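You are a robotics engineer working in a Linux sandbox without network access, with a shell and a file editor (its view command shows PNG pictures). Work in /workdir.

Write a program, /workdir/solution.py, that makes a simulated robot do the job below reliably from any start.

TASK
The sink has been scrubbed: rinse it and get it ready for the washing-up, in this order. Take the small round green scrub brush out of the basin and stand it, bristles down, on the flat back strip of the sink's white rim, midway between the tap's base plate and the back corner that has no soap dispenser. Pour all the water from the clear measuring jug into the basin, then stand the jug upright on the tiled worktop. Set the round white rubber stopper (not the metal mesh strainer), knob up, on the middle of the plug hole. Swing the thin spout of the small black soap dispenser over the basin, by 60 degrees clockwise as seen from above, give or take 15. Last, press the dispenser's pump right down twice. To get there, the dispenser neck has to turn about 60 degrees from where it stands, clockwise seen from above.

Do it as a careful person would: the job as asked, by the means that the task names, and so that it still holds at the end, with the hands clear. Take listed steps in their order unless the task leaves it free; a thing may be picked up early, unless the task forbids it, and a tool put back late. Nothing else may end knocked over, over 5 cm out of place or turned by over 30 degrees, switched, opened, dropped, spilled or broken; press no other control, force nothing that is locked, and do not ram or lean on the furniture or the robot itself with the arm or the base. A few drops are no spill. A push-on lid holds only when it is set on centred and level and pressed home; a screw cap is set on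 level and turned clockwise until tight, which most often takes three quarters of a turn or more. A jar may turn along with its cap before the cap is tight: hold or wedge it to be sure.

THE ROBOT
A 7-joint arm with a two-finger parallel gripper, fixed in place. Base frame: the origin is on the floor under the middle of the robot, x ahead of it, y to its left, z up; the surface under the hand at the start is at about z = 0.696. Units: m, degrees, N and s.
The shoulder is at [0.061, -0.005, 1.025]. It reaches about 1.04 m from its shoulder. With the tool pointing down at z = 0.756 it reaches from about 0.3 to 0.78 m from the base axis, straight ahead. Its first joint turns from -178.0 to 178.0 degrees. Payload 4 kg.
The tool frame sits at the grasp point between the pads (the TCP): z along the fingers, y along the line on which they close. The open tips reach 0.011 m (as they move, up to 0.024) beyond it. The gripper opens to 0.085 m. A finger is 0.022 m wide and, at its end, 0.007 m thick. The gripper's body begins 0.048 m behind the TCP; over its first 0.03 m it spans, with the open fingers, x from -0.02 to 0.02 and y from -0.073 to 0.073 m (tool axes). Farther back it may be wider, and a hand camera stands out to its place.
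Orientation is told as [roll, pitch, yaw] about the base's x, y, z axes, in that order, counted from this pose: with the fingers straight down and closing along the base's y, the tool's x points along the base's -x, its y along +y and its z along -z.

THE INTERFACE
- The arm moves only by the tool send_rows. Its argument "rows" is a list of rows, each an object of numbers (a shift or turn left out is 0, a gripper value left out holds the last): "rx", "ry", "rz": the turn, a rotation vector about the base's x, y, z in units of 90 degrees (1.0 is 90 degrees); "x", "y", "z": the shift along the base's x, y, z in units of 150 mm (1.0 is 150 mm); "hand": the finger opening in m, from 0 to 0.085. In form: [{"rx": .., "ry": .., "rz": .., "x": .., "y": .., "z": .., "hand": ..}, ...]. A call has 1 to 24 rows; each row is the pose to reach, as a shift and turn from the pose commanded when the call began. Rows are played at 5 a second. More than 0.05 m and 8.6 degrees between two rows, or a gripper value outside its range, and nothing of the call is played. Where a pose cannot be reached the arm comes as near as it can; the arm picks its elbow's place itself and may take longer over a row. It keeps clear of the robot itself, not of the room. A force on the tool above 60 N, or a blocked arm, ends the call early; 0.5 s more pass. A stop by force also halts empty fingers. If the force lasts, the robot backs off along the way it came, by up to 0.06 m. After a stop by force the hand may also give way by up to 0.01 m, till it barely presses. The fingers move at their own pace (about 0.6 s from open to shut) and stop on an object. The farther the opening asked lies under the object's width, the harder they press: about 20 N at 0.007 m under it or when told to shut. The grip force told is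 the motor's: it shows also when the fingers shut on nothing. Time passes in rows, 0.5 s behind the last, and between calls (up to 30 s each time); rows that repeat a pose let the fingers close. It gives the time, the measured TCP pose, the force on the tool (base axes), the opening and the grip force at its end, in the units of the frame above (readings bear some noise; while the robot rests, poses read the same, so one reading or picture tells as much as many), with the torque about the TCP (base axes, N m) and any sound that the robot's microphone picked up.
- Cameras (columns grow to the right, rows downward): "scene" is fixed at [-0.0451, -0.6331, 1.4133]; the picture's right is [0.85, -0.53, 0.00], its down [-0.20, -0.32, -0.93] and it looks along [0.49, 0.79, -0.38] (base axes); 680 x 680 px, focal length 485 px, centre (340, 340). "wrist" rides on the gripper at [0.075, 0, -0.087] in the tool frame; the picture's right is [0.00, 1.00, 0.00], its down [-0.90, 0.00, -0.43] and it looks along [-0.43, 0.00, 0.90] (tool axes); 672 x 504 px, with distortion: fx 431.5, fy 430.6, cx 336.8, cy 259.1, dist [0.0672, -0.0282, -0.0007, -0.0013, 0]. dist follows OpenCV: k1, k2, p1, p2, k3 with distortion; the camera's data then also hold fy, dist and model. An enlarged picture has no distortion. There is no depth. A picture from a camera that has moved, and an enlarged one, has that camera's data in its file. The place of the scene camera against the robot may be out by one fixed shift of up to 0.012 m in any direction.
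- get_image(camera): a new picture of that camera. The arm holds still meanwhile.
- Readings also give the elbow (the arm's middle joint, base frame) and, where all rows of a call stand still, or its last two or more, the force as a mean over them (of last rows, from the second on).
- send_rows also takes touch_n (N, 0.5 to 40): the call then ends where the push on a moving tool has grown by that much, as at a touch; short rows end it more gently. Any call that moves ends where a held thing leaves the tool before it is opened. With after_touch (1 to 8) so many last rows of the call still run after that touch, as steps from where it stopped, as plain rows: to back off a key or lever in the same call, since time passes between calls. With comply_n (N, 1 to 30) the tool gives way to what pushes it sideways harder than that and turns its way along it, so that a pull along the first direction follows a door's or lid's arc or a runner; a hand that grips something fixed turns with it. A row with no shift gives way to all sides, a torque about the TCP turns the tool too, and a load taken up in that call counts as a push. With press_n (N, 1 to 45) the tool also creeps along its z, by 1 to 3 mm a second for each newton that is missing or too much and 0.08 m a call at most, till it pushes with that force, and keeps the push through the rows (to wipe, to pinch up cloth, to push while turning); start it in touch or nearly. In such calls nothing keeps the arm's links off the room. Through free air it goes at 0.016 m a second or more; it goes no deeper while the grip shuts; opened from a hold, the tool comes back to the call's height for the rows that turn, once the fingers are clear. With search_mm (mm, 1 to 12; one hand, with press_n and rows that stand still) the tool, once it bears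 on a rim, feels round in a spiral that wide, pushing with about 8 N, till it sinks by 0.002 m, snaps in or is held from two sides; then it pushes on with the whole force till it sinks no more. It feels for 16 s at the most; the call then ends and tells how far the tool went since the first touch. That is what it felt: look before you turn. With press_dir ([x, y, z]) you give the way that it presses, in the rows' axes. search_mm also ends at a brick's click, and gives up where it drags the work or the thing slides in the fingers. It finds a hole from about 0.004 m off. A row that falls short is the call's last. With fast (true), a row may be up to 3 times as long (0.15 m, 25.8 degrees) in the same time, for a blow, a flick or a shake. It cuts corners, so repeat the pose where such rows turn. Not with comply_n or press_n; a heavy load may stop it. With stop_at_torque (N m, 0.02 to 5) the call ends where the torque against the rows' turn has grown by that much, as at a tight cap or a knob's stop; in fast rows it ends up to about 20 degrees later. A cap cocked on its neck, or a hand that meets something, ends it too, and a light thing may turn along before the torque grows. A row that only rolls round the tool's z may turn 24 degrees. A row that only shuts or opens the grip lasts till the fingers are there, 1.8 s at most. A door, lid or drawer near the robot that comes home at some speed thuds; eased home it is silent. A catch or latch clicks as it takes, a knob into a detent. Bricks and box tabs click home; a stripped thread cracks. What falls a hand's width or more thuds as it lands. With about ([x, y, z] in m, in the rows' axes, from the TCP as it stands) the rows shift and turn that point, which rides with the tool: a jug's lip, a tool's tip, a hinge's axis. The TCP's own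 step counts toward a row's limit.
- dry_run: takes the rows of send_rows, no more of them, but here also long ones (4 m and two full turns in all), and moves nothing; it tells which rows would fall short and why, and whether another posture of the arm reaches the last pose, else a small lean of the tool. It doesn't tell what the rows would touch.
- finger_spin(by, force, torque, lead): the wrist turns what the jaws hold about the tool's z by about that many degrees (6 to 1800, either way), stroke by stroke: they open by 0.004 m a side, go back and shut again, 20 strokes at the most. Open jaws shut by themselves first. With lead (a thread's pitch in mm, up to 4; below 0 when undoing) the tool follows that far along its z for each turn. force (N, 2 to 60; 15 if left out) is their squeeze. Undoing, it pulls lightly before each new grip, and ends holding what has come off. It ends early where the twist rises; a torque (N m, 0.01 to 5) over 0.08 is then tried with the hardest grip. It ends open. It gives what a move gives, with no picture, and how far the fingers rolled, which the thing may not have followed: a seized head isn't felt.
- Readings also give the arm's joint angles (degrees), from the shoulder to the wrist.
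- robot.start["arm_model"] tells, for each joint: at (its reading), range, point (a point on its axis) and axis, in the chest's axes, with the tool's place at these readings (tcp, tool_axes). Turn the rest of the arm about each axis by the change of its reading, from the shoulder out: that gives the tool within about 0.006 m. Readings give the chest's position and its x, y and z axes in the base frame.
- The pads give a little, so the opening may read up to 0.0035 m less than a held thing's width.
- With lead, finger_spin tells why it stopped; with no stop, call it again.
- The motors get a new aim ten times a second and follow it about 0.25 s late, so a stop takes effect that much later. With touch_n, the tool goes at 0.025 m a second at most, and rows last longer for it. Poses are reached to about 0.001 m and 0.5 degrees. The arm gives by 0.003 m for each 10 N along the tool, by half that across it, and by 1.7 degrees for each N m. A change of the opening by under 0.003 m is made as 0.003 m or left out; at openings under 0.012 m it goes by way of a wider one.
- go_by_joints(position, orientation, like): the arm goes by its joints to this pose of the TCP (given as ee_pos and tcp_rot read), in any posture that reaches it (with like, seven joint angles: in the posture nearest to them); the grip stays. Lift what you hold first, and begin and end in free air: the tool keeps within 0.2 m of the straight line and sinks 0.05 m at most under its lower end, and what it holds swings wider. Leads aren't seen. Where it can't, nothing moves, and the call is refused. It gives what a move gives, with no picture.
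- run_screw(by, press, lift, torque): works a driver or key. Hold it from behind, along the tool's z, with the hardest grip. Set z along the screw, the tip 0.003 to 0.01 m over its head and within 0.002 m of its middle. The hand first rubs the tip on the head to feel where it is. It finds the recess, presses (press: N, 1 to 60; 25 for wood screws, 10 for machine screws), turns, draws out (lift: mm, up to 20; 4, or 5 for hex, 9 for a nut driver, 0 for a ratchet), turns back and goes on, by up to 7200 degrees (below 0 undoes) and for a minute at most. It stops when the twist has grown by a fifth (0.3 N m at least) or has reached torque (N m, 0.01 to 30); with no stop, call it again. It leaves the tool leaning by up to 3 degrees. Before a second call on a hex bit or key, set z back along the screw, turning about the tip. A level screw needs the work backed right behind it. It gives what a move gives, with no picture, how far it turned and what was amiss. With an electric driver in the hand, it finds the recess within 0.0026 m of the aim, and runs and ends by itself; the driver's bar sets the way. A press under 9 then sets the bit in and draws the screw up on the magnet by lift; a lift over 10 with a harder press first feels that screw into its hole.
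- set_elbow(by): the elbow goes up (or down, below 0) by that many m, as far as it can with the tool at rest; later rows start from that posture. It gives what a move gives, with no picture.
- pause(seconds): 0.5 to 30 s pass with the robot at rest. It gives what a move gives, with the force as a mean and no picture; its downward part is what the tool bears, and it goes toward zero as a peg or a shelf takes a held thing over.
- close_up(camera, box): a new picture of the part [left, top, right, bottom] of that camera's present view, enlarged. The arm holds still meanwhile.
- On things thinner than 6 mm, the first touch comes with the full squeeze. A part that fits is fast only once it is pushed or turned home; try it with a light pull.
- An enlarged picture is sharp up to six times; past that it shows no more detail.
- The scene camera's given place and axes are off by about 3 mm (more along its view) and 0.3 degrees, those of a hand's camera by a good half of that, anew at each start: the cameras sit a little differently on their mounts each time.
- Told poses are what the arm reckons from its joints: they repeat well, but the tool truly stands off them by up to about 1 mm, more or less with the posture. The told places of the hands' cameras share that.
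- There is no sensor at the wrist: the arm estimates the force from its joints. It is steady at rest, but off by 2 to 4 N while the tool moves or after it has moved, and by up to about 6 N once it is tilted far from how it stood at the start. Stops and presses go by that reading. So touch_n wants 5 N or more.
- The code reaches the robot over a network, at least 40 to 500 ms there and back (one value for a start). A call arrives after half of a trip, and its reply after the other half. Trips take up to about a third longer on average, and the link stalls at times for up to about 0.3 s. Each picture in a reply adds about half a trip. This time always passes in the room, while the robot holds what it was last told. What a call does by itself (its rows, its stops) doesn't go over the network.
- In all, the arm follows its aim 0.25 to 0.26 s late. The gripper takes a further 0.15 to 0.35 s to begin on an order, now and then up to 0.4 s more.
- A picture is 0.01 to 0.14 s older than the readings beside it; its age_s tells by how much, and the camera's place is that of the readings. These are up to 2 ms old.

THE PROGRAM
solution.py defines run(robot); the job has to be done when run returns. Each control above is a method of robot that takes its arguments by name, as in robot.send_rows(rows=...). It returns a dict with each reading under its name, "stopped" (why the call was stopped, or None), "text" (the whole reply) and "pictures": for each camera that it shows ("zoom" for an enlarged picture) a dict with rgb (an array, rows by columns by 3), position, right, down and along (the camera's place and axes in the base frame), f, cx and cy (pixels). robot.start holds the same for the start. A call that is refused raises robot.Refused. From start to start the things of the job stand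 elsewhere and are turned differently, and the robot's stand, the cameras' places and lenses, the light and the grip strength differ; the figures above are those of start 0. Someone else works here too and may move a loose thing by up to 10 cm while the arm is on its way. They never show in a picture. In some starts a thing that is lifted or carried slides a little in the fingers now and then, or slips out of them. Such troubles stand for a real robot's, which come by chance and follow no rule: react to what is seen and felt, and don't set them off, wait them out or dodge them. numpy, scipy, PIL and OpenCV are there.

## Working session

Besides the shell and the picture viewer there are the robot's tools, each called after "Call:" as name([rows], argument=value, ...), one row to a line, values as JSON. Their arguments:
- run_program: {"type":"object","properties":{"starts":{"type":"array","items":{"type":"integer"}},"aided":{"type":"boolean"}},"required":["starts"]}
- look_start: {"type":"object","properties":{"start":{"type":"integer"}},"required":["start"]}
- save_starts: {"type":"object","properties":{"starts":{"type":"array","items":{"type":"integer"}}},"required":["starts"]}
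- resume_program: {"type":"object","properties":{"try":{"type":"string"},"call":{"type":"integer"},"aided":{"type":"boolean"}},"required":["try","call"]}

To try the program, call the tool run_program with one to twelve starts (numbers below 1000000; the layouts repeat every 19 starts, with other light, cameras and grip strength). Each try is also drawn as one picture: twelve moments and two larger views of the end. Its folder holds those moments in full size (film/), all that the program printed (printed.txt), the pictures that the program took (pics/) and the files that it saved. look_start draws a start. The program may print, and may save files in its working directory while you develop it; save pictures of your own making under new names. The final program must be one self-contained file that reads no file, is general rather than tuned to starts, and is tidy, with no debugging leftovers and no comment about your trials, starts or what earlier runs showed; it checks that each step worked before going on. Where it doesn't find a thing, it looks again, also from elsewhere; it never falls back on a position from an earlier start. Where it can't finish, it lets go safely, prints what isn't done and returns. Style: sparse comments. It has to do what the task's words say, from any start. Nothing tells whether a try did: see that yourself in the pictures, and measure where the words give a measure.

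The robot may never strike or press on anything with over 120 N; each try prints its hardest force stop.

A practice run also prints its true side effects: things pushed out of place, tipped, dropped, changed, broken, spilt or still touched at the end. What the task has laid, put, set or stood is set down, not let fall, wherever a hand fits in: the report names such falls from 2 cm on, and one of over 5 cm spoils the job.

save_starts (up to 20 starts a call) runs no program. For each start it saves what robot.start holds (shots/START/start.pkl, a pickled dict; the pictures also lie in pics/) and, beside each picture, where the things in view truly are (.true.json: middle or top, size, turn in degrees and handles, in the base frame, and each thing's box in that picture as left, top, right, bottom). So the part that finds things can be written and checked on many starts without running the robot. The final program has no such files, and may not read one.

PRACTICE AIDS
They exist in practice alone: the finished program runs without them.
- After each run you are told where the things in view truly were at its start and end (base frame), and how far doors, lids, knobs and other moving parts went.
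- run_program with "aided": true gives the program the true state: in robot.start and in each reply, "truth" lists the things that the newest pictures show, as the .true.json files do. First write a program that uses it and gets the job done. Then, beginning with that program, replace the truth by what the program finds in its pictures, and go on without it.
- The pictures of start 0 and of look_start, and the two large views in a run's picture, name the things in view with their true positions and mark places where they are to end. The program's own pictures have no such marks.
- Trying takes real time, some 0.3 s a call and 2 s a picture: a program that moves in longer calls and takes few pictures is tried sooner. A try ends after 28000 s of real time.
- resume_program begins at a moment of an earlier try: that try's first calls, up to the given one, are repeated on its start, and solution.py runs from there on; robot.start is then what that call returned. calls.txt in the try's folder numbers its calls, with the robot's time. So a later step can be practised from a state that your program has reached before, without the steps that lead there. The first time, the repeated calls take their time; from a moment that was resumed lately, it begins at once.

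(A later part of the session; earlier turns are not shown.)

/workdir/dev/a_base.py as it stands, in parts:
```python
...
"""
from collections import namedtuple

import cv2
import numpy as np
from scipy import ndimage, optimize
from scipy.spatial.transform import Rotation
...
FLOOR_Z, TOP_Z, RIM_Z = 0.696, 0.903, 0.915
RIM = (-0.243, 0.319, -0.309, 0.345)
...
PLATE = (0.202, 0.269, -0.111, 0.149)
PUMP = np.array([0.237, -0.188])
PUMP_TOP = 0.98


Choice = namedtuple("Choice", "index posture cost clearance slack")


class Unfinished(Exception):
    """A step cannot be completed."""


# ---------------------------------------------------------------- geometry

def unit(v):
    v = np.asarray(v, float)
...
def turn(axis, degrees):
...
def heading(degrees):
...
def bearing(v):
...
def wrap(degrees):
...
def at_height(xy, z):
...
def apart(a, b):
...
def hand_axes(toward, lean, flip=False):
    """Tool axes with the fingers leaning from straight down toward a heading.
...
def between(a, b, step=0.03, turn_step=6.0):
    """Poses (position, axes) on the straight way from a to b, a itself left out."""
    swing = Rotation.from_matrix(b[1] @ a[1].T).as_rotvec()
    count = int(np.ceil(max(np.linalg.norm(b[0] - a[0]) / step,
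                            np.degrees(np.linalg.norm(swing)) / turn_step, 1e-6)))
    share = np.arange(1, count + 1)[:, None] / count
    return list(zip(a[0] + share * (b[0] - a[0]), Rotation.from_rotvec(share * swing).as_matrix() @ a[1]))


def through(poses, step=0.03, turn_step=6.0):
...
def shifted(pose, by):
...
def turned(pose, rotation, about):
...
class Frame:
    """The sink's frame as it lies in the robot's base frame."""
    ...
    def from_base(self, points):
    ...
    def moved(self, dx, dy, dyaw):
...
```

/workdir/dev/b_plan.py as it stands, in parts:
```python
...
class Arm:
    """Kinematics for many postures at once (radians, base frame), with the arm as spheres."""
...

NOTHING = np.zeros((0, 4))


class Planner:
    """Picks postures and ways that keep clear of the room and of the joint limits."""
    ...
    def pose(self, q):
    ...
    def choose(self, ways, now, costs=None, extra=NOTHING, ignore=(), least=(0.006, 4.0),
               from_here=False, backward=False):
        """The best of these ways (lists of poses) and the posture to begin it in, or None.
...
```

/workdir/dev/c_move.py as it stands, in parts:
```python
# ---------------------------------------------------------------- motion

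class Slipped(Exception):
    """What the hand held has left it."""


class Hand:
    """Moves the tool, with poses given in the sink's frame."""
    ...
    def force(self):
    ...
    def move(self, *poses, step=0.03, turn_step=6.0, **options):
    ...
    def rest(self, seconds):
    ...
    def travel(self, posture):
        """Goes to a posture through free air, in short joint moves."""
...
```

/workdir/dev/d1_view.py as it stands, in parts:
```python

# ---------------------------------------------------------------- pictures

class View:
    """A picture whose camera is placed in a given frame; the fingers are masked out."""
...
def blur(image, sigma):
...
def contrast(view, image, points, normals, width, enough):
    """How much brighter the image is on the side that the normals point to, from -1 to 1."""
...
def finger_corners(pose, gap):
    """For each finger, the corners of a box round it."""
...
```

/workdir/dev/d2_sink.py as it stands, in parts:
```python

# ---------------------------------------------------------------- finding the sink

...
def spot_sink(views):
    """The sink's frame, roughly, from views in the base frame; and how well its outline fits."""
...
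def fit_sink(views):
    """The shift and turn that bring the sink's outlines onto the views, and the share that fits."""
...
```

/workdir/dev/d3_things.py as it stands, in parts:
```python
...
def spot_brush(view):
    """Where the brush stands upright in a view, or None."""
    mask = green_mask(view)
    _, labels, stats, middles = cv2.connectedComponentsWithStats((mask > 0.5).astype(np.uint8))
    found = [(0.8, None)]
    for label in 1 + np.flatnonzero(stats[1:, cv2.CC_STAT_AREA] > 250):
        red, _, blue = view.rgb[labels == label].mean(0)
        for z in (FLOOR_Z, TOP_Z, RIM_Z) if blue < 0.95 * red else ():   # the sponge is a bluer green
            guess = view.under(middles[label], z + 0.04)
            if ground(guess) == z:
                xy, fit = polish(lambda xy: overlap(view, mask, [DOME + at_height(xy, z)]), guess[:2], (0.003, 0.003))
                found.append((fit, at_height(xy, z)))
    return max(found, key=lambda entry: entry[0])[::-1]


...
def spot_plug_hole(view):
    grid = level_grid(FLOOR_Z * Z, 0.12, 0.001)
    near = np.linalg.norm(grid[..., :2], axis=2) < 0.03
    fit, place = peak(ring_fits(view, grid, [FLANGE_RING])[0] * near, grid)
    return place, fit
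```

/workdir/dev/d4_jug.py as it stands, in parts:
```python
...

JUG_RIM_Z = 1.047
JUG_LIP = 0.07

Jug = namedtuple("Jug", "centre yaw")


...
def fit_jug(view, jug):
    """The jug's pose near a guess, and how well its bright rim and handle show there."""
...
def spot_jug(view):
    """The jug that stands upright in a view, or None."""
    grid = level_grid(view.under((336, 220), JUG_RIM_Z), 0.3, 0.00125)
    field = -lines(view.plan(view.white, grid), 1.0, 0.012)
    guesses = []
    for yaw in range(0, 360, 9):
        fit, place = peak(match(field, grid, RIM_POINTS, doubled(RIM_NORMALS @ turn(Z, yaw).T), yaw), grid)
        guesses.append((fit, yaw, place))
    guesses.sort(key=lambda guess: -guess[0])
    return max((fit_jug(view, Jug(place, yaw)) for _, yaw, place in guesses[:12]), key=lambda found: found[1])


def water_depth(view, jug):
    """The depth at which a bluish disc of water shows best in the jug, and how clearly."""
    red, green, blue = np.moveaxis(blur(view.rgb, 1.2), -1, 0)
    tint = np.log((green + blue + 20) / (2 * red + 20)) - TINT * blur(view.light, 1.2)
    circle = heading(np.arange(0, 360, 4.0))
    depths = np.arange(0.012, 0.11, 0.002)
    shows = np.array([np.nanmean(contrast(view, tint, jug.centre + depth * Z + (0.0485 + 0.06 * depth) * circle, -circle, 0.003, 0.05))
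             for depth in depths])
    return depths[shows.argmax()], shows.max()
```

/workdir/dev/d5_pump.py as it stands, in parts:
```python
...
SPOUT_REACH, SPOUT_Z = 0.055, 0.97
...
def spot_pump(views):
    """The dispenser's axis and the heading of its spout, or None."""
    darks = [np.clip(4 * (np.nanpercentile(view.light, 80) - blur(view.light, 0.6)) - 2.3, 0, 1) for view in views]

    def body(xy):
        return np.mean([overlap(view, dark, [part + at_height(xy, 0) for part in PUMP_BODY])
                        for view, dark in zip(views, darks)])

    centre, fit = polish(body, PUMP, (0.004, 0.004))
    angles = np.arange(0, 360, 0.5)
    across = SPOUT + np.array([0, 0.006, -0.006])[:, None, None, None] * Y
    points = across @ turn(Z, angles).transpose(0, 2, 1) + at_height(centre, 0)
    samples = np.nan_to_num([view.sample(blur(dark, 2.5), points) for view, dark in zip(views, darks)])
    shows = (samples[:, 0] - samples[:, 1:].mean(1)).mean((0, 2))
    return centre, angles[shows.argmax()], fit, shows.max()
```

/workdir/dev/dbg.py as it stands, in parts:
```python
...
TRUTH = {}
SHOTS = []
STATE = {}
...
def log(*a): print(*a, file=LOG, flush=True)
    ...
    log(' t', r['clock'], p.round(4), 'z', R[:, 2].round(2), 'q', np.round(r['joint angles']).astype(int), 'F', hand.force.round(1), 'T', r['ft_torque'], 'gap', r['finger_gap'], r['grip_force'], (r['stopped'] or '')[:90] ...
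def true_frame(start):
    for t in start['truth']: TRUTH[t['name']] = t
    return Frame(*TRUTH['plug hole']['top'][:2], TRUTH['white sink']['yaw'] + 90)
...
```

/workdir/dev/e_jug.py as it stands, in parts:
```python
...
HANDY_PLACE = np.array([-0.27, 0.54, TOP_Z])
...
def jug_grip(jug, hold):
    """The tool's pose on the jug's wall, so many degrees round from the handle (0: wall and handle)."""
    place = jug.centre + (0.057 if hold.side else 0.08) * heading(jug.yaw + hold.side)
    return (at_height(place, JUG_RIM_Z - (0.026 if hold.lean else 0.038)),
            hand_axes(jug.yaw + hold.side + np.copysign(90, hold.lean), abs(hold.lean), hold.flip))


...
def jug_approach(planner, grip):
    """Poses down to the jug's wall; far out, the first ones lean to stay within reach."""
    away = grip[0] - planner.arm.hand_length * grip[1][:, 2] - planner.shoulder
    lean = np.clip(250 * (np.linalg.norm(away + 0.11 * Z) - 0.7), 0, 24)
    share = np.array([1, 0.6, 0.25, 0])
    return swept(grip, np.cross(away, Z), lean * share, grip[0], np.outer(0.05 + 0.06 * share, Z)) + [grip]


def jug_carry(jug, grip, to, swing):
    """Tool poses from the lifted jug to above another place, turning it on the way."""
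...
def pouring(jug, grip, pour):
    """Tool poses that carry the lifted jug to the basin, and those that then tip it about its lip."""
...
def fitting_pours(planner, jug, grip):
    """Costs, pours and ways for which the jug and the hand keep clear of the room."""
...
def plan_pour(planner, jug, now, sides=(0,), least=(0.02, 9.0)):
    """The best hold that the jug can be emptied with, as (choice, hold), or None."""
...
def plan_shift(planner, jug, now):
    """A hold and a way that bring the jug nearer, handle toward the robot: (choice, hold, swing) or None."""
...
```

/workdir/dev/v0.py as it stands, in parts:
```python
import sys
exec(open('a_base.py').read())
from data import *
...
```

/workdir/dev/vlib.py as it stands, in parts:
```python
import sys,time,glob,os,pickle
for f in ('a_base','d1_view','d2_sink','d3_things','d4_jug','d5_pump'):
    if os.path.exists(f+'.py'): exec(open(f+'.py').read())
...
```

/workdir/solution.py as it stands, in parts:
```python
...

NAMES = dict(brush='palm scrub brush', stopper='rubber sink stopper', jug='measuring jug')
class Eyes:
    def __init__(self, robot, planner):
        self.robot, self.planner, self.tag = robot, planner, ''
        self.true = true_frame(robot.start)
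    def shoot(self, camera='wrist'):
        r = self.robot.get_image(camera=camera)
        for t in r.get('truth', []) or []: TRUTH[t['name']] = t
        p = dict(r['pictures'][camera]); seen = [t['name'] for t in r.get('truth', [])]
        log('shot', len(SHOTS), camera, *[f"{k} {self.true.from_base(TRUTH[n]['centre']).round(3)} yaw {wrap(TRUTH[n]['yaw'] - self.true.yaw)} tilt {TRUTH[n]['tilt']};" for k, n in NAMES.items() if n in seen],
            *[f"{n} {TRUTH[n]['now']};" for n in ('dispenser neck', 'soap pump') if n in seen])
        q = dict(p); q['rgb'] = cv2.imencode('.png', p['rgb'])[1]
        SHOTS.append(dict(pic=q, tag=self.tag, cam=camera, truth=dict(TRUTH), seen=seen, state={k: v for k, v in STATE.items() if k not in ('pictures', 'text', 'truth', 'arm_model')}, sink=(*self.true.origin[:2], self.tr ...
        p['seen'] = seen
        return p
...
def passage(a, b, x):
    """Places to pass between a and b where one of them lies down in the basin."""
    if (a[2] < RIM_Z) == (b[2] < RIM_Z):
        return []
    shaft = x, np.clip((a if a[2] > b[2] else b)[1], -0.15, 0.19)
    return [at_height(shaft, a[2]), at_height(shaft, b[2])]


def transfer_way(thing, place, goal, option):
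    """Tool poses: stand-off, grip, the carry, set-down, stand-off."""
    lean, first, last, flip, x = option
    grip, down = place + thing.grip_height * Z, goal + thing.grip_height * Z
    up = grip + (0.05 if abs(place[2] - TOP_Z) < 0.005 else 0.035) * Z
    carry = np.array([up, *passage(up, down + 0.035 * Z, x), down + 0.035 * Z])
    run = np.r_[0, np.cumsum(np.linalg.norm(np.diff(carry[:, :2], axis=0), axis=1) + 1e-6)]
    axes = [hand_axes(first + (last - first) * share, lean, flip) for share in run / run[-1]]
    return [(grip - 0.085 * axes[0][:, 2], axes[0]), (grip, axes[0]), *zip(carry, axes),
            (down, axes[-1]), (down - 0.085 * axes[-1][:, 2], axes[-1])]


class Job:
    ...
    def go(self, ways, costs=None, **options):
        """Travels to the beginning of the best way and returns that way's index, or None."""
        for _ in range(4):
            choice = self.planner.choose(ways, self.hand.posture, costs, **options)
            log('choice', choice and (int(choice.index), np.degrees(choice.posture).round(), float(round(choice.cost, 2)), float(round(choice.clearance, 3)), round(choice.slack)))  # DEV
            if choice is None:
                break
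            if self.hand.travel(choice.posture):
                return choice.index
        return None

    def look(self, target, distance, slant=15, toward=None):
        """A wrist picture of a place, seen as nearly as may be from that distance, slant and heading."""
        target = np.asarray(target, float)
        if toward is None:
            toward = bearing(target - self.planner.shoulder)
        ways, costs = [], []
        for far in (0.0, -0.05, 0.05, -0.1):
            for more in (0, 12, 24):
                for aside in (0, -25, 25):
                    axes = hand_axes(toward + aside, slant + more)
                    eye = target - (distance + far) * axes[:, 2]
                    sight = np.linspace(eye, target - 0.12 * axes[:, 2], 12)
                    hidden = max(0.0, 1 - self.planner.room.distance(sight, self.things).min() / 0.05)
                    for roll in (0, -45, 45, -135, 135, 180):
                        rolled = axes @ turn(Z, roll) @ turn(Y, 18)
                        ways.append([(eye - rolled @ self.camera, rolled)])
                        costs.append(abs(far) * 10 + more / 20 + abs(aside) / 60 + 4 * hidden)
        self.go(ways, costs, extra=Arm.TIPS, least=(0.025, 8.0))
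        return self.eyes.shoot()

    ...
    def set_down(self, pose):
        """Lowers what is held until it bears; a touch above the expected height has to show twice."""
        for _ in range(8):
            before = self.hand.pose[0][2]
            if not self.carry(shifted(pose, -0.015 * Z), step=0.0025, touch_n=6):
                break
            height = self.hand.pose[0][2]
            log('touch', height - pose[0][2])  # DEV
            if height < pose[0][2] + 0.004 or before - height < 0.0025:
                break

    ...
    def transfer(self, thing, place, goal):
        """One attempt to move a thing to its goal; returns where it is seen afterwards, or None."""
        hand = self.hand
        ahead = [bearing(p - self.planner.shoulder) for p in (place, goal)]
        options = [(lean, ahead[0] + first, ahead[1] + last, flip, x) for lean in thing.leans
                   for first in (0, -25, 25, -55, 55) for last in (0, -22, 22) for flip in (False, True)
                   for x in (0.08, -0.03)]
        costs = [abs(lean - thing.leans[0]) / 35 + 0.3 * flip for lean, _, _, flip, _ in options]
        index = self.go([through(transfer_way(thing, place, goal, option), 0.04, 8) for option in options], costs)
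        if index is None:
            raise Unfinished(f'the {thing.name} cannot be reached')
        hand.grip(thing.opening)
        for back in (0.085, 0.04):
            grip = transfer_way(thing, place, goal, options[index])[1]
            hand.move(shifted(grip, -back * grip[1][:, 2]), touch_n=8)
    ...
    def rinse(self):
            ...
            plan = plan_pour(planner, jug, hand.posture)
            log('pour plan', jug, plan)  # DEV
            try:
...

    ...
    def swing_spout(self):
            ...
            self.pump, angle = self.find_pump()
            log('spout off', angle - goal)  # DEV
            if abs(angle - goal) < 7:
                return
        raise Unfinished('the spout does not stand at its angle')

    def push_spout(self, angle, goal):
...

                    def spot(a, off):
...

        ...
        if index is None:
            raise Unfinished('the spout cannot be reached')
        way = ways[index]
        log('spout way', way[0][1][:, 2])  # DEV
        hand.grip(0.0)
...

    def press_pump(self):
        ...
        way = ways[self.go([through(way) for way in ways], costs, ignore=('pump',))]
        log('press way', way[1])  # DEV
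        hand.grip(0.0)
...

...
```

```bash
cd /workdir && awk '/##### rinse/{f=1} /##### set_stopper/{f=0} f' runs/008_start23/log.txt | grep -v -E "hop off|^choice" | sed -E "s/ T \[[^]]*\]//; s/\['mean force[^']*'\]//; s/ +/ /g; s/ q \[[^]]*\]//; s/brush [^;]*;//; s/stopper [^;]*;//" | cut -c1-130 | grep -E -B1 "^shot|^touch" | grep -v "^--" | head -40; grep -B8 -A3 "^shot 5 " runs/010_start28/log.txt | grep -v "hop off" | cut -c1-130
```

```text
 t 67.2 [-0.2787 0.4988 1.3007] z [-0.04 0.46 -0.88] F [ 1.6 2.9 -2.7] gap 0.0851 0.0 
shot 9 wrist   jug [-0.285 0.596 0.975] yaw 11.0 tilt 0; dispenser neck 60.0; soap pump -0.0;
 t 70.2 [-0.3251 0.5475 1.2119] z [ 0.05 0.26 -0.96] F [ 0.9 2.2 -1.2] gap 0.0851 0.0 
shot 10 wrist   jug [-0.285 0.596 0.975] yaw 11.0 tilt 0; dispenser neck 60.0; soap pump -0.0;
 t 73.2 [-0.2353 0.5079 1.1879] z [-0.39 0.46 -0.8 ] F [ 0.4 4.2 -0.1] gap 0.0851 0.1 
shot 11 wrist   jug [-0.285 0.596 0.975] yaw 11.0 tilt 0; dispenser neck 60.0; soap pump -0.0;
 t 83.1 [-0.2541 0.5573 1.1259] z [ 0.05 0.11 -0.99] F [ 0.8 2.2 -1.8] gap 0.0851 0.1 
shot 12 wrist   jug [-0.285 0.596 0.975] yaw 11.0 tilt 0; dispenser neck 60.0; soap pump -0.0;
 t 86.1 [-0.2545 0.5576 1.0658] z [ 0. 0. -1.] F [ 1.2 1.5 -1.2] gap 0.0851 0.1 
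shot 13 wrist   jug [-0.285 0.596 0.975] yaw 11.0 tilt 0; dispenser neck 60.0; soap pump -0.0;
 t 93.9 [-0.2523 0.555 1.0686] z [ 0.02 -0.02 -1. ] F [-0.2 1. -6.4] gap 0.0047 30.0 
shot 14 wrist   jug [-0.277 0.59 1.024] yaw 11.0 tilt 6; dispenser neck 60.0; soap pump -0.0;
 t 106.1 [-0.0789 -0.2162 1.0717] z [ 0. -0. -1.] F [-0.2 0.3 -5.2] gap 0.0047 29.4 
shot 15 wrist   jug [-0.045 -0.188 1.028] yaw -75.0 tilt 4; dispenser neck 60.0; soap pump -0.0;
 t 113.6 [-0.0858 -0.1891 1.1006] z [ 0.23 -0.84 -0.5 ] F [-2.7 -1.1 -4.7] gap 0.0047 30.0 
shot 16 wrist   jug [-0.04 -0.206 1.062] yaw -74.0 tilt 62; dispenser neck 60.0; soap pump -0.0;
 t 124.3 [-0.1092 -0.1021 1.1142] z [ 0.24 -0.91 0.34] F [-3. -4.5 -1.8] gap 0.0047 29.5 
shot 17 wrist   jug [-0.058 -0.138 1.111] yaw 105.0 tilt 112; dispenser neck 60.0; soap pump -0.0;
shot 18 scene   jug [-0.058 -0.138 1.111] yaw 105.0 tilt 112; dispenser neck 60.0; soap pump -0.0;
 t 129.4 [-0.0788 -0.2159 1.0726] z [ 0. -0. -1.] F [ 0.7 1.5 -3. ] gap 0.0047 29.4 
shot 19 wrist   jug [-0.046 -0.187 1.029] yaw -75.0 tilt 4; dispenser neck 60.0; soap pump -0.0;
 t 137.6 [-0.2546 0.5582 1.0718] z [ 0. 0. -1.] F [ 1.7 -0.1 -3.6] gap 0.0047 30.0 
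shot 20 wrist   jug [-0.281 0.594 1.028] yaw 11.0 tilt 4; dispenser neck 60.0; soap pump -0.0;
 t 143.0 [-0.2542 0.5577 1.0212] z [-0. 0.01 -1. ] F [ 1.5 0.6 -2.9] gap 0.0047 29.7 stopped in row 24: the force on the tool chan
touch 0.0052000000000000934
 t 144.3 [-0.254 0.5577 1.0209] z [-0. 0.01 -1. ] F [ 1.9 0.2 -2.6] gap 0.0047 29.6 stopped in row 3: the force on the tool change
touch 0.004899999999999904
 t 153.4 [-0.2788 0.4989 1.3007] z [-0.03 0.46 -0.88] F [ 1. 2.1 -2.9] gap 0.0851 0.0 
shot 21 wrist   jug [-0.265 0.648 0.975] yaw 12.0 tilt 0; dispenser neck 60.0; soap pump -0.0;
 t 159.5 [-0.3586 0.5748 1.1886] z [ 0.42 0.43 -0.8 ] F [ 0.8 1.4 -2.9] gap 0.0851 0.0 
shot 22 wrist   jug [-0.265 0.648 0.975] yaw 12.0 tilt 0; dispenser neck 60.0; soap pump -0.0;
 t 163.2 [-0.275 0.5378 1.1883] z [ 0.03 0.6 -0.8 ] F [ 0.4 0.8 -2.1] gap 0.0851 0.0 
shot 23 wrist   jug [-0.265 0.648 0.975] yaw 12.0 tilt 0; dispenser neck 60.0; soap pump -0.0;
 t 40.2 [ 0.0717 -0.0869  0.7537] z [ 0.53  0.08 -0.84] q [ 24  53  42 120  59 -40 102] F [0.5 2.6 1.9] T [-0.47, 0.11, -0.13] gap
 t 42.0 [ 0.0722 -0.128   0.7927] z [ 0.57 -0.05 -0.82] q [ 37  60  66 123  62 -51  97] F [-0.3  1.1 -0.4] T [-0.18, -0.16, -0.07]
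 t 43.1 [ 0.0724 -0.1279  0.7928] z [ 0.57 -0.05 -0.82] q [ 37  60  65 123  62 -51  98] F [-0.3  1.1 -0.4] T [-0.18, -0.15, -0.06]
 t 44.0 [ 0.0724 -0.128   0.7928] z [ 0.57 -0.05 -0.82] q [ 37  60  65 123  62 -51  98] F [-0.3  1.1 -0.3] T [-0.2, -0.15, -0.06] 
shot 4 wrist brush [ 0.121 -0.132  0.723] yaw 168.0 tilt 0; stopper [0.057 0.429 0.917] yaw -90.0 tilt 0; jug [-0.31   0.679  0.97
 t 46.7 [ 0.0976 -0.1299  0.7552] z [ 0.57 -0.05 -0.82] q [ 34  65  62 118  57 -50  97] F [-0.1  2.3  2.2] T [-0.4, 0.28, -0.21] g
shot 5 wrist brush [ 0.102 -0.052  0.723] yaw 176.0 tilt 0; stopper [0.057 0.429 0.917] yaw -90.0 tilt 0; jug [-0.31   0.679  0.97
 t 48.0 [ 0.072  -0.1271  0.7925] z [ 0.58 -0.05 -0.82] q [ 37  60  65 123  61 -50  98] F [ 1.   0.7 -0.4] T [-0.33, 0.1, -0.01] g
choice (10, array([ 45.,  59.,  71., 115.,  85., -53.,  77.]), 1.05, 0.025, 20)
 t 51.5 [ 0.066  -0.0532  0.8002] z [ 0.43  0.02 -0.9 ] q [ 44  56  67 115  86 -48  77] F [ 2.9 -0.1  0.6] T [0.0, 0.41, 0.05] gap
```

```bash
cd /workdir && grep -A9 "^ t 144.3" runs/008_start23/log.txt | cut -c1-170; grep -n -E "^ *(4[0-9]|5[0-9]|[6-9][0-9]) " runs/008_start23/calls.txt | awk '$0 ~ /14[3-9]\.|15[0-3]\./' | cut -c1-140; cat runs/008_start23/printed.txt | tail -3; ls runs/008_start23
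```

```text
 t 144.3 [-0.254   0.5577  1.0209] z [-0.    0.01 -1.  ] q [ 54  45 -24  47  16  90 -21] F [ 1.9  0.2 -2.6] T [0.1, 0.48, -0.01] gap 0.0047 29.6 stopped in row 3: the for
touch 0.004899999999999904
 t 145.8 [-0.2547  0.5572  1.0207] z [-0. -0. -1.] q [ 54  45 -24  46  17  91 -21] F [ 1.4  0.5 -2.5] T [-0.04, 0.31, -0.07] gap 0.0503 0.1  
 t 147.4 [-0.2549  0.5573  1.1261] z [ 0.06  0.1  -0.99] q [ 56  40 -24  37  17  99 -19] F [ 1.5  1.5 -2.1] T [-0.13, 0.2, 0.07] gap 0.0503 0.1  
 t 149.0 [-0.255   0.5573  1.1262] z [ 0.06  0.1  -0.99] q [ 56  40 -24  37  17  99 -19] F [ 1.4  1.4 -2. ] T [-0.1, 0.19, 0.08] gap 0.0851 0.2  
choice (1, array([ 42.,  22., -23.,  39.,  -6.,  97.,  49.]), 0.26, 0.045, 20)
 t 153.4 [-0.2788  0.4989  1.3007] z [-0.03  0.46 -0.88] q [ 41  23 -26  39  -4  97  48] F [ 1.   2.1 -2.9] T [-0.17, 0.2, -0.1] gap 0.0851 0.0  
   hop off [-1.  0. -3. -0.  2. -0. -1.]
shot 21 wrist brush [0.25  0.244 0.942] yaw 124.0 tilt 0; stopper [0.057 0.429 0.917] yaw -90.0 tilt 0; jug [-0.265  0.648  0.975] yaw 12.0 tilt 0; dispenser neck 60.0; s
choice (1, array([ 49.,  25., -60.,  72.,  53.,  76., -36.]), 0.5, 0.045, 20)
71:71 143.0 s send_rows
72:72 144.3 s send_rows
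73:73 145.8 s send_rows
74:74 147.4 s send_rows
75:75 149.0 s send_rows
76:76 153.4 s go_by_joints
77:77 153.5 s get_image
calls.txt
film
film.png
log.txt
pics
printed.txt
shots.pkl
solution.py
```

```bash
cd /workdir/dev && cp f_task.py old_task2.py && python3 - <<'EOF'
s=open('d3_things.py').read()
s=s.replace("    return max(found, key=lambda entry: entry[0])[::-1]\n","    log('   fits', [(round(float(f), 2), p) for f, p in found[1:]])  # DEV\n    return max(found, key=lambda entry: entry[0])[1]\n")
s=s.replace("    return place, fit\n","    log('   hole', place, fit)  # DEV\n    return place if fit > 0.5 else None\n")
open('d3_things.py','w').write(s)

s=open('d4_jug.py').read()
s=s.replace('''    return max((fit_jug(view, Jug(place, yaw)) for _, yaw, place in guesses[:12]), key=lambda found: found[1])
''','''    jug, fit = max((fit_jug(view, Jug(place, yaw)) for _, yaw, place in guesses[:12]), key=lambda found: found[1])
    log('   jug', jug, fit)  # DEV
    return jug if fit > 0.5 else None


def still_there(view, jug):
    seen, fit = fit_jug(view, jug)
    log('   still', seen, fit)  # DEV
    return fit > 0.45 and apart(seen.centre, jug.centre) < 0.006 and abs(seen.yaw - jug.yaw) < 10
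''')
a=s.index('def water_depth')
s=s[:a]+'''def water_depth(view, jug):
    """The height of the bluish disc in the jug: its water, or else its bottom."""
    red, green, blue = np.moveaxis(blur(view.rgb, 1.2), -1, 0)
    tint = np.log((green + blue + 20) / (2 * red + 20))
    circle, depths = heading(np.arange(0, 360, 4.0)), np.arange(0.004, 0.11, 0.002)
    shows = [np.nansum(contrast(view, tint, jug.centre + depth * Z + (0.0485 + 0.06 * depth) * circle, -circle, 0.003, 0.05))
             for depth in depths]
    log('   water', depths[np.argmax(shows)], max(shows) / 90)  # DEV
    return depths[np.argmax(shows)]
'''
open('d4_jug.py','w').write(s)

s=open('d5_pump.py').read()
s=s.replace("    return centre, angles[shows.argmax()], fit, shows.max()\n","    log('   pump', centre, angles[shows.argmax()], fit, shows.max())  # DEV\n    return (centre, angles[shows.argmax()]) if fit > 0.4 and shows.max() > 0.5 else None\n")
open('d5_pump.py','w').write(s)

s=open('e_jug.py').read()
s=s.replace("""JUG_RIM_Z = 1.047
JUG_RADIUS = 0.059
JUG_LIP = 0.0725
JUG_LIFT = 0.055
""","JUG_LIFT = 0.06\n").replace('Jug = namedtuple("Jug", "centre yaw")\n','')
s=s.replace("np.outer(0.05 + 0.06 * share, Z)","np.outer(0.06 + 0.05 * share, Z)").replace("(0.057 if hold.side else 0.08)","(0.057 if hold.side else 0.081)")
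open('e_jug.py','w').write(s)

s=open('c_move.py').read()
s=s.replace('''class Slipped(Exception):
    """What the hand held has left it."""


''','')
s=s.replace("# ---------------------------------------------------------------- motion","\n\n# ---------------------------------------------------------------- motion").rstrip()+'\n'
open('c_move.py','w').write(s)
s=open('a_base.py').read()
s=s.replace('''    """A step cannot be completed."""
''','''    """A step cannot be completed."""


class Slipped(Exception):
    """What the hand should hold is not in it."""
''').replace("PUMP = np.array","LEDGE = np.array([0.249, (PLATE[3] + RIM[3]) / 2 - 0.002, RIM_Z])\nPUMP = np.array").replace('''PUMP_TOP = 0.98


Choice = namedtuple("Choice", "index posture cost clearance slack")
''','PUMP_TOP = 0.98\n')
open('a_base.py','w').write(s)
s=open('b_plan.py').read()
s=s.replace("NOTHING = np.zeros((0, 4))\n","NOTHING = np.zeros((0, 4))\n\nChoice = namedtuple(\"Choice\", \"index posture cost clearance slack\")\n")
open('b_plan.py','w').write(s)
EOF
cat > f_task.py <<'EOF'


# ---------------------------------------------------------------- ways with brush, stopper and dispenser

Round = namedtuple("Round", "name spot grip_height opening squeeze width leans tolerance haunts")

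BASIN_SPOTS = ((0.07, -0.1, FLOOR_Z), (0.0, 0.14, FLOOR_Z), (-0.06, -0.1, FLOOR_Z))
WORKTOP_SPOTS = ((0.05, 0.43, TOP_Z), (-0.15, 0.42, TOP_Z), (0.18, 0.3, TOP_Z))
BRUSH = Round('brush', spot_brush, 0.027, 0.085, 0.04, (0.05, 0.07), (25, 15, 35, 45), 0.012,
              BASIN_SPOTS + WORKTOP_SPOTS[::-1])
STOPPER = Round('stopper', spot_stopper, 0.03, 0.06, 0.01, (0.017, 0.03), (5, 14, 24, 36), 0.006,
                WORKTOP_SPOTS + BASIN_SPOTS)
FINGER_END = 0.024


def passage(a, b, x):
    """Places to pass between a and b where one of them lies down in the basin."""
    if (a[2] < RIM_Z) == (b[2] < RIM_Z):
        return []
    shaft = x, np.clip((a if a[2] > b[2] else b)[1], -0.15, 0.19)
    return [at_height(shaft, a[2]), at_height(shaft, b[2])]


def backed(pose, by):
    return shifted(pose, -by * pose[1][:, 2])


def transfer_way(thing, place, goal, option):
    """Tool poses: stand-off, grip, the carry, set-down, stand-off."""
    lean, first, last, flip, x = option
    grip, down = place + thing.grip_height * Z, goal + thing.grip_height * Z
    up = grip + (0.05 if place[2] == TOP_Z else 0.035) * Z
    carry = np.array([up, *passage(up, down + 0.035 * Z, x), down + 0.035 * Z])
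    run = np.r_[0, np.cumsum(np.linalg.norm(np.diff(carry[:, :2], axis=0), axis=1) + 1e-6)]
    axes = [hand_axes(first + (last - first) * share, lean, flip) for share in run / run[-1]]
    grip, down = (grip, axes[0]), (down, axes[-1])
    return [backed(grip, 0.085), grip, *zip(carry, axes), down, backed(down, 0.085)]


def transfer_options(planner, thing, place, goal):
    """Options for transfer_way, and their costs."""
    ahead = [bearing(end - planner.shoulder) for end in (place, goal)]
    options = [(lean, ahead[0] + first, ahead[1] + last, flip, x) for lean in thing.leans
               for first in (0, -25, 25, -55, 55) for last in (0, -22, 22) for flip in (False, True)
               for x in (0.08, -0.03)]
    return options, [abs(lean - thing.leans[0]) / 35 + 0.3 * flip for lean, _, _, flip, _ in options]


def spout_way(pump, angle, goal, toward, lean, flip):
    """Poses of the shut fingers: down beside the spout, round with it to the goal, and away."""
    axes, askew = hand_axes(toward, lean, flip), np.radians(toward - goal)
    touching = 0.003 + 0.008 * abs(np.cos(askew)) + 0.011 * abs(np.sin(askew)) / np.cos(np.radians(lean))

    def beside(spout, off):
        place = at_height(pump, SPOUT_Z) + SPOUT_REACH * heading(spout) + np.sign(angle - goal) * off * heading(spout + 90)
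        return backed((place, axes), FINGER_END - 0.012)

    arc = [beside(angle, 0.03), *(beside(spout, touching) for spout in np.linspace(angle, goal, 9)),
           beside(goal, touching + 0.01)]
    return [shifted(arc[0], 0.055 * Z), *arc, shifted(arc[-1], 0.055 * Z)]


def pump_touch(pump, toward, lean, flip):
    """The pose in which the shut fingers just touch the pump's top."""
    axes = hand_axes(toward, lean, flip)
    edge = FINGER_END * axes[:, 2] - min(lean / 15, 1) * 0.009 * hand_axes(toward, lean)[:, 0]
    return at_height(pump, PUMP_TOP) - edge, axes


# ---------------------------------------------------------------- the job

class Job:
    def __init__(self, robot):
        self.robot, self.planner = robot, Planner(robot.start)
        self.hand = Hand(robot, self.planner)
        self.things = self.planner.room.things
        position, axes = self.hand.pose
        self.camera = (robot.start['pictures']['wrist']['position'] - position) @ axes
        self.trail, self.first_gap = [], 0.0
        self.hole = self.pump = self.spout_goal = None

    # -- going and looking

    def go(self, ways, costs, **options):
        """Travels to the beginning of the best way and returns that way's index, or None."""
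        for _ in range(4):
            choice = self.planner.choose(ways, self.hand.posture, costs, **options)
            log('choice', choice and (int(choice.index), np.degrees(choice.posture).round(), float(round(choice.cost, 2)), float(round(choice.clearance, 3)), round(choice.slack)))  # DEV
            if choice is None:
                break
            if self.hand.travel(choice.posture):
                return choice.index
        return None

    def snap(self):
        reply = self.robot.get_image(camera='wrist')
        keep(reply, 'wrist', self.planner.sink)  # DEV
        return View(reply['pictures']['wrist'], self.planner.sink, finger_corners(self.hand.pose, self.hand.gap))

    def look(self, target, distance, slant=15, toward=None):
        """A wrist picture of a place, seen as nearly as may be from that distance, slant and heading."""
        target = np.asarray(target, float)
        if toward is None:
            toward = bearing(target - self.planner.shoulder)
        ways, costs = [], []
        for far, more, aside in product((0.0, -0.05, 0.05, -0.1), (0, 12, 24), (0, -25, 25)):
            axes = hand_axes(toward + aside, slant + more)
            eye = target - (distance + far) * axes[:, 2]
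            sight = np.linspace(eye, target - 0.12 * axes[:, 2], 12)
            hidden = max(0.0, 1 - self.planner.room.distance(sight, self.things).min() / 0.05)
            for roll in (0, -45, 45, -135, 135, 180):
                rolled = axes @ turn(Z, roll) @ turn(Y, 18)
                ways.append([(eye - rolled @ self.camera, rolled)])
                costs.append(abs(far) * 10 + more / 20 + abs(aside) / 60 + 4 * hidden)
        self.go(ways, costs, extra=Arm.TIPS, least=(0.025, 8.0))
        return self.snap()

    # -- holding

    def take_hold(self, grip, squeeze, width):
        """Goes on to the grip pose and shuts the fingers on something of about that width."""
        hand = self.hand
        if hand.move(grip, touch_n=8) and np.linalg.norm(hand.pose[0] - grip[0]) > 0.004:
            raise Slipped
        hand.grip(squeeze)
        if not width[0] < hand.gap < width[1]:
            raise Slipped
        self.trail, self.first_gap = [grip], hand.gap

    @property
    def slide(self):
        """How far a tapering thing has slid down, going by how far the fingers have shut since."""
        lost = self.first_gap - self.hand.gap
        return min(14 * lost, 0.035) if lost > 0.0009 else 0.0

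    def move_held(self, poses, **options):
        stopped = self.hand.move(*poses, **options)
        if self.hand.gap < 0.4 * self.first_gap or 'left the tool' in (stopped or ''):
            self.trail = []
            raise Slipped
        return stopped

    def carry(self, poses, **options):
        if self.move_held([shifted(pose, self.slide * Z) for pose in poses], **options):
            self.trail += poses[:np.argmin([np.linalg.norm(pose[0] - self.hand.pose[0]) for pose in poses])]
            raise Unfinished('the arm was stopped on its way')
        self.trail += poses

    def set_down(self, pose):
        """Lowers what is held until it bears; a touch above the expected height has to show twice."""
        for _ in range(8):
            before = self.hand.pose[0][2]
            if not self.move_held([shifted(pose, -0.015 * Z)], step=0.0025, touch_n=6):
                break
            height = self.hand.pose[0][2]
            log('touch', height - pose[0][2])  # DEV
            if height < pose[0][2] + 0.004 or before - height < 0.0025:
                break
        self.trail = []

    def put_back(self):
        """Takes what is held back along the way it came and sets it down."""
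        self.move_held([shifted(pose, self.slide * Z) for pose in self.trail[:0:-1]], step=0.03, turn_step=6.5)
        self.set_down(self.trail[0])

    def let_go(self):
        """Ends with an empty hand, clear of things."""
        with suppress(Slipped, self.robot.Refused):
            if self.trail:
                self.put_back()
        with suppress(self.robot.Refused):
            self.hand.grip(0.085)
            self.hand.move(backed(self.hand.target, 0.08), touch_n=10)

    # -- the sink

    def place_sink(self):
        """Finds the sink roughly, from the first pictures or from others taken nearer the robot."""
        hand, pictures = self.hand, list(self.robot.start['pictures'].values())
        position, axes = hand.pose
        for swing in (0, 20, -20, None):
            self.planner.sink, fit = spot_sink([View(picture, Frame()) for picture in pictures])
            log('sink', self.planner.sink.origin, self.planner.sink.yaw, fit)  # DEV
            if fit > 0.6:
                return
            self.planner.sink = Frame()
            if swing is not None:
                hand.move(turned((position * (0.85, 0.85, 1) + 0.04 * Z, axes), turn(Z, swing), self.planner.shoulder), touch_n=10)
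                pictures[:1] = [self.robot.get_image(camera='scene')['pictures']['scene']]
                pictures.append(self.snap().picture)
        raise Unfinished('the sink was not found')

    def survey(self):
        self.place_sink()
        self.things.update(jug=((-0.27, 0.6), 0.22, JUG_RIM_Z), pump=(PUMP - (0.03, 0.0), 0.07, PUMP_TOP + 0.01))
        for slant in (20, 32, 10):
            change, fit = fit_sink([self.look((0.08, -0.13, 0.88), 0.45, slant, -15),
                                    self.look((0.08, 0.2, 0.88), 0.45, slant, 20)])
            log('sink change', change, fit)  # DEV
            if fit > 0.45:
                self.planner.sink = self.planner.sink.moved(*change)
                self.hole = spot_plug_hole(self.look(FLOOR_Z * Z, 0.33, slant - 8))
                if self.hole is not None:
                    return
        raise Unfinished("the sink's rim and plug hole were not made out")

    # -- brush and stopper

    def search(self, thing, first=()):
        for distance, slant in ((0.36, 14), (0.42, 26)):
            for haunt in (*first, *thing.haunts):
                place = thing.spot(self.look(haunt, distance, slant))
                if place is not None:
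                    return place
        raise Unfinished(f'the {thing.name} was not found right side up')

    def bring(self, thing, goal, first=()):
        """Moves a thing to its goal until it is seen there."""
        self.things.pop(thing.name, None)
        place = None
        for _ in range(10):
            if place is None:
                place = self.search(thing, first)
            if np.linalg.norm(place - goal) < thing.tolerance:
                self.things[thing.name] = (goal, 0.033, goal[2] + 0.055)
                return
            first = (place, goal)
            place = self.transfer(thing, place, goal)
        raise Unfinished(f'the {thing.name} did not get to its place')

    def transfer(self, thing, place, goal):
        """One attempt to move a thing to its goal; returns where it is seen afterwards, or None."""
        hand = self.hand
        options, costs = transfer_options(self.planner, thing, place, goal)
        index = self.go([through(transfer_way(thing, place, goal, option), 0.04, 8) for option in options], costs)
        if index is None:
            raise Unfinished(f'the {thing.name} cannot be reached')
        hand.grip(thing.opening)
        for back in (0.085, 0.04):
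            standoff, grip = transfer_way(thing, place, goal, options[index])[:2]
            hand.move(backed(grip, back), touch_n=8)
            before, place = place, thing.spot(self.snap())
            if place is None or np.linalg.norm(place - before) > 0.015:
                hand.move(standoff, opening=0.085)
                return place
        _, grip, lifted, *way, down, away = transfer_way(thing, place, goal, options[index])
        try:
            hand.move(backed(grip, 0.04), touch_n=8)
            self.take_hold(grip, thing.squeeze, thing.width)
            self.carry([lifted], step=0.012)
            self.snap()  # DEV
            self.carry(way, step=0.025)
            self.set_down(down)
        except Slipped:
            log('SLIPPED')  # DEV
            away = backed(hand.target, 0.085)
        hand.grip(thing.opening)
        hand.move(away, touch_n=12)
        hand.grip(0.085)
        return thing.spot(self.snap())

    def stand_brush(self):
        self.bring(BRUSH, LEDGE)

    def set_stopper(self):
        self.bring(STOPPER, self.hole)

    # -- jug

    def find_jug(self, first=()):
        """The standing jug, seen from near, and the depth of its water."""
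        for haunt in (*first, (-0.27, 0.6), (-0.24, 0.44), (-0.25, 0.75), (-0.1, 0.6)):
            jug = spot_jug(self.look(at_height(haunt, 1.0), 0.42, 12))
            for aside in (-30, 30) if jug else ():
                view = self.look(at_height(jug.centre, 1.02), 0.3, 15, bearing(jug.centre - self.planner.shoulder) + aside)
                seen = spot_jug(view)
                if seen and apart(seen.centre, jug.centre) < 0.006 and abs(wrap(seen.yaw - jug.yaw)) < 4:
                    self.things['jug'] = (seen.centre, 0.105, JUG_RIM_Z)
                    return seen, water_depth(view, seen)
                jug = seen or jug
        raise Unfinished('the jug was not found upright')

    def handle_jug(self, jug, posture, hold, action):
        """Grips the jug if it still stands as seen, runs the action and lets go; returns the action's result."""
        hand, opening = self.hand, 0.05 if hold.side else 0.085
        *approach, grip = jug_approach(self.planner, jug_grip(jug, hold))
        if not hand.travel(posture):
            return None
        for poses in (approach[:1], approach[1:]):
            if hand.move(*poses, touch_n=8) or not still_there(self.snap(), jug):
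                hand.move(approach[0])
                return None
        hand.grip(opening)
        try:
            self.take_hold(grip, 0.0, (0.002, 0.02) if hold.side else (0.044, 0.056))
            result = action(jug, grip)
        except Slipped:
            log('SLIPPED')  # DEV
            self.snap()  # DEV
            result = None
        hand.grip(opening)
        hand.move(*jug_approach(self.planner, hand.target)[-2::-1])
        hand.grip(0.085)
        return result

    def shift(self, swing, jug, grip):
        way = jug_carry(jug, grip, HANDY_PLACE, swing)
        low = [shifted(pose, (0.03 - JUG_LIFT) * Z) for pose in way]
        self.carry(low[:1], step=0.008)
        self.carry(low[1:], step=0.02, turn_step=5)
        self.set_down(shifted(way[-1], -JUG_LIFT * Z))
        self.things['jug'] = (HANDY_PLACE, 0.105, JUG_RIM_Z)

    def pour(self, fussy, jug, grip):
        """Empties the jug and puts it back; if fussy, it gives up a grip in which the jug slides at once."""
        costs, pours, ways = fitting_pours(self.planner, jug, grip)
        choice = self.planner.choose([[grip] + way for way in ways], self.hand.posture, costs,
                                     ignore=('jug',), from_here=True)
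        log('pour', choice and (pours[choice.index], choice.clearance, choice.slack))  # DEV
        if choice is None:
            self.trail = []
            return False
        way, tip = pouring(jug, grip, pours[choice.index])
        self.carry(way[:1], step=0.01)
        self.snap()  # DEV
        if fussy and self.slide:
            log('NOTE regrip', self.slide)  # DEV
            self.put_back()
            return False
        self.carry(way[1:], step=0.026, turn_step=6)
        self.snap()  # DEV
        self.carry(tip[1:4], turn_step=3.6)
        self.carry(tip[4:9], turn_step=1.51)
        self.carry(tip[9:], turn_step=2.2)
        self.hand.rest(3)
        self.snap()  # DEV
        self.put_back()
        return True

    def rinse(self):
        hand, planner = self.hand, self.planner
        poured, known = False, ()
        for attempt in range(12):
            jug, depth = self.find_jug(known)
            empty, home = poured and depth < 0.015, well_on_worktop(jug)
            if empty and home:
                return
            known = (jug.centre,)
            plan = plan_pour(planner, jug, hand.posture) if home else None
            log('pour plan', jug, plan and (plan[0].cost, plan[1]))  # DEV
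            if plan:
                poured = self.handle_jug(jug, plan[0].posture, plan[1], partial(self.pour, attempt < 6)) or poured
                continue
            plan = plan_shift(planner, jug, hand.posture)
            log('shift', plan and (plan[0].cost, *plan[1:]))  # DEV
            if plan is None:
                raise Unfinished('the jug cannot be reached')
            self.handle_jug(jug, plan[0].posture, plan[1], partial(self.shift, plan[2]))
            known = ()
        raise Unfinished('the jug could not be emptied and stood on the worktop')

    # -- soap dispenser

    def find_spout(self):
        target = at_height(PUMP - (0.025, 0.0), 0.965)
        for distance, toward in ((0.24, -10), (0.28, -35), (0.32, 10)):
            seen = spot_pump([self.look(target, distance, 8, toward - 5), self.look(target, distance, 30, toward + 5)])
            if seen:
                self.pump, angle = seen
                return angle
        raise Unfinished('the soap dispenser was not found')

    def swing_spout(self):
        angle = self.find_spout()
        if self.spout_goal is None:
            self.spout_goal = angle - 60
        for _ in range(5):
            log('spout off', angle - self.spout_goal)  # DEV
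            if abs(angle - self.spout_goal) < 8:
                return
            self.push_spout(angle)
            angle = self.find_spout()
        raise Unfinished('the spout does not stand at its angle')

    def push_spout(self, angle):
        hand = self.hand
        options = list(product((-30, -15, 0, 15), (15, 25, 35, 45), (False, True)))
        ways = [spout_way(self.pump, angle, self.spout_goal, *option) for option in options]
        index = self.go([through(way) for way in ways], [lean / 40 + abs(toward + 20) / 60 for toward, lean, _ in options],
                        ignore=('pump',))
        if index is None:
            raise Unfinished('the spout cannot be reached')
        log('spout way', options[index])  # DEV
        above, beside, *arc, off, away = ways[index]
        hand.grip(0.0)
        if hand.move(beside, touch_n=8) or hand.move(*arc, step=0.004, touch_n=12):
            hand.move(shifted(hand.target, 0.055 * Z))
        else:
            hand.move(off, away)
        hand.grip(0.085)

    def press_once(self, touch):
        """Presses the pump; true if it sank by its stroke and more push took it no farther."""
        hand, depths, forces = self.hand, [], []
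        hand.move(shifted(touch, 0.008 * Z))
        for depth in (0.028, 0.036):
            hand.move(shifted(touch, -depth * Z), step=0.005)
            depths.append(touch[0][2] - hand.pose[0][2])
            forces.append(hand.force[2])
            log('pressed', depths[-1], hand.force)  # DEV
            if depths[-1] > 0.021:
                break
        hand.move(shifted(touch, 0.008 * Z), step=0.006)
        hand.rest(1)
        return 0.009 < depths[-1] < 0.021 and depths[-1] - depths[0] < 0.002 and forces[-1] > forces[0] + 3

    def press_pump(self):
        options, presses = list(product((-40, -25, -10, 5), (0, 10, 20, 30, 40), (False, True))), 0
        for _ in range(3):
            touches = [pump_touch(self.pump, *option) for option in options]
            index = self.go([through([shifted(touch, 0.05 * Z), shifted(touch, -0.025 * Z)]) for touch in touches],
                            [lean / 30 for _, lean, _ in options], ignore=('pump',))
            if index is None:
                break
            log('press way', options[index])  # DEV
            self.hand.grip(0.0)
            while presses < 2 and self.press_once(touches[index]):
                presses += 1
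            self.hand.move(shifted(touches[index], 0.05 * Z))
            self.hand.grip(0.085)
            if presses == 2:
                return
            self.find_spout()
        raise Unfinished(f'the pump went right down {presses} times only')

    # -- the end

    def check_over(self):
        """Makes sure that all is still as it was left, and draws the hand away."""
        self.swing_spout()
        self.bring(BRUSH, LEDGE, [LEDGE])
        self.bring(STOPPER, self.hole, [self.hole])
        self.look((0.0, 0.05, 0.8), 0.55, 25)


def run(robot):
    job = Job(robot)
    steps = [(job.survey, 'finding the sink'), (job.stand_brush, 'standing the brush on the rim'),
             (job.rinse, 'emptying the jug'), (job.set_stopper, 'setting the stopper'),
             (job.swing_spout, 'swinging the spout'), (job.press_pump, 'pressing the pump twice'),
             (job.check_over, 'the last check')]
    for i, (step, _) in enumerate(steps):
        begin(step.__name__)  # DEV
        try:
            step()
        except (Unfinished, robot.Refused) as reason:
            job.let_go()
            print(f'Stopped: {reason}. Not done: {", ".join(name for _, name in steps[i:])}.')
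            return
    print('All steps are done.')
EOF
cat >> e_jug.py <<'EOF'


def well_on_worktop(jug):
    return -0.325 < jug.centre[0] < -0.18 and 0.495 < jug.centre[1] < 0.8
EOF
python3 - <<'EOF'
s=open('a_base.py').read()
s=s.replace("from collections import namedtuple\n","from collections import namedtuple\nfrom contextlib import suppress\nfrom functools import partial\nfrom itertools import product\n")
open('a_base.py','w').write(s)
s=open('dbg.py').read()
s=s[:s.index('def true_frame')]+'''
NAMES = dict(brush='palm scrub brush', stopper='rubber sink stopper', jug='measuring jug')
TAG = ['']
def begin(name):
    TAG[0] = name; log('#####', name)
def keep(r, camera, sink):
    for t in r.get('truth', []) or []: TRUTH[t['name']] = t
    seen = [t['name'] for t in r.get('truth', []) or []]
    T = Frame(*TRUTH['plug hole']['top'][:2], TRUTH['white sink']['yaw'] + 90) if 'plug hole' in TRUTH and 'white sink' in TRUTH else sink
    log('shot', len(SHOTS), camera, *[f"{k} {T.from_base(TRUTH[n]['centre']).round(3)} yaw {wrap(TRUTH[n]['yaw'] - T.yaw)} tilt {TRUTH[n]['tilt']};" for k, n in NAMES.items() if n in seen],
        *[f"{n} {TRUTH[n]['now']};" for n in ('dispenser neck', 'soap pump') if n in seen])
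    q = dict(r['pictures'][camera]); q['rgb'] = cv2.imencode('.png', q['rgb'])[1]
    SHOTS.append(dict(pic=q, tag=TAG[0], cam=camera, truth=dict(TRUTH), seen=seen, state={k: v for k, v in STATE.items() if k not in ('pictures', 'text', 'truth', 'arm_model')}, sink=(*T.origin[:2], T.yaw)))
'''
open('dbg.py','w').write(s)
EOF
cat > dbg_end.py <<'EOF'


run_job = run
def run(robot):
    for t in robot.start.get('truth', []) or []: TRUTH[t['name']] = t
    STATE.update(robot.start)
    try: run_job(robot)
    finally: pickle.dump(SHOTS, open('shots.pkl', 'wb'))
EOF
cat > ../build.sh <<'EOF'
#!/bin/bash
cd /workdir/dev
REST="b_plan.py c_move.py d1_view.py d2_sink.py d3_things.py d4_jug.py d5_pump.py e_jug.py f_task.py"
case $1 in
dev) cat a_base.py dbg.py $REST dbg_end.py > ../solution.py;;
final) cat a_base.py $REST | grep -v '# DEV$' | python3 -c "import sys,re; sys.stdout.write(re.sub(r'\n{4,}','\n\n\n',sys.stdin.read()))" > ../solution.py;;
esac
cd ..; python3 -m py_compile solution.py; python3 -m pyflakes solution.py 2>/dev/null; wc -l solution.py
EOF
sed -i "s/^for f in ('a_base','d1_view'/log=lambda *a:None\nfor f in ('a_base','d1_view'/" vlib.py
cd ..; ./build.sh dev
```

```text
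1464 solution.py
```

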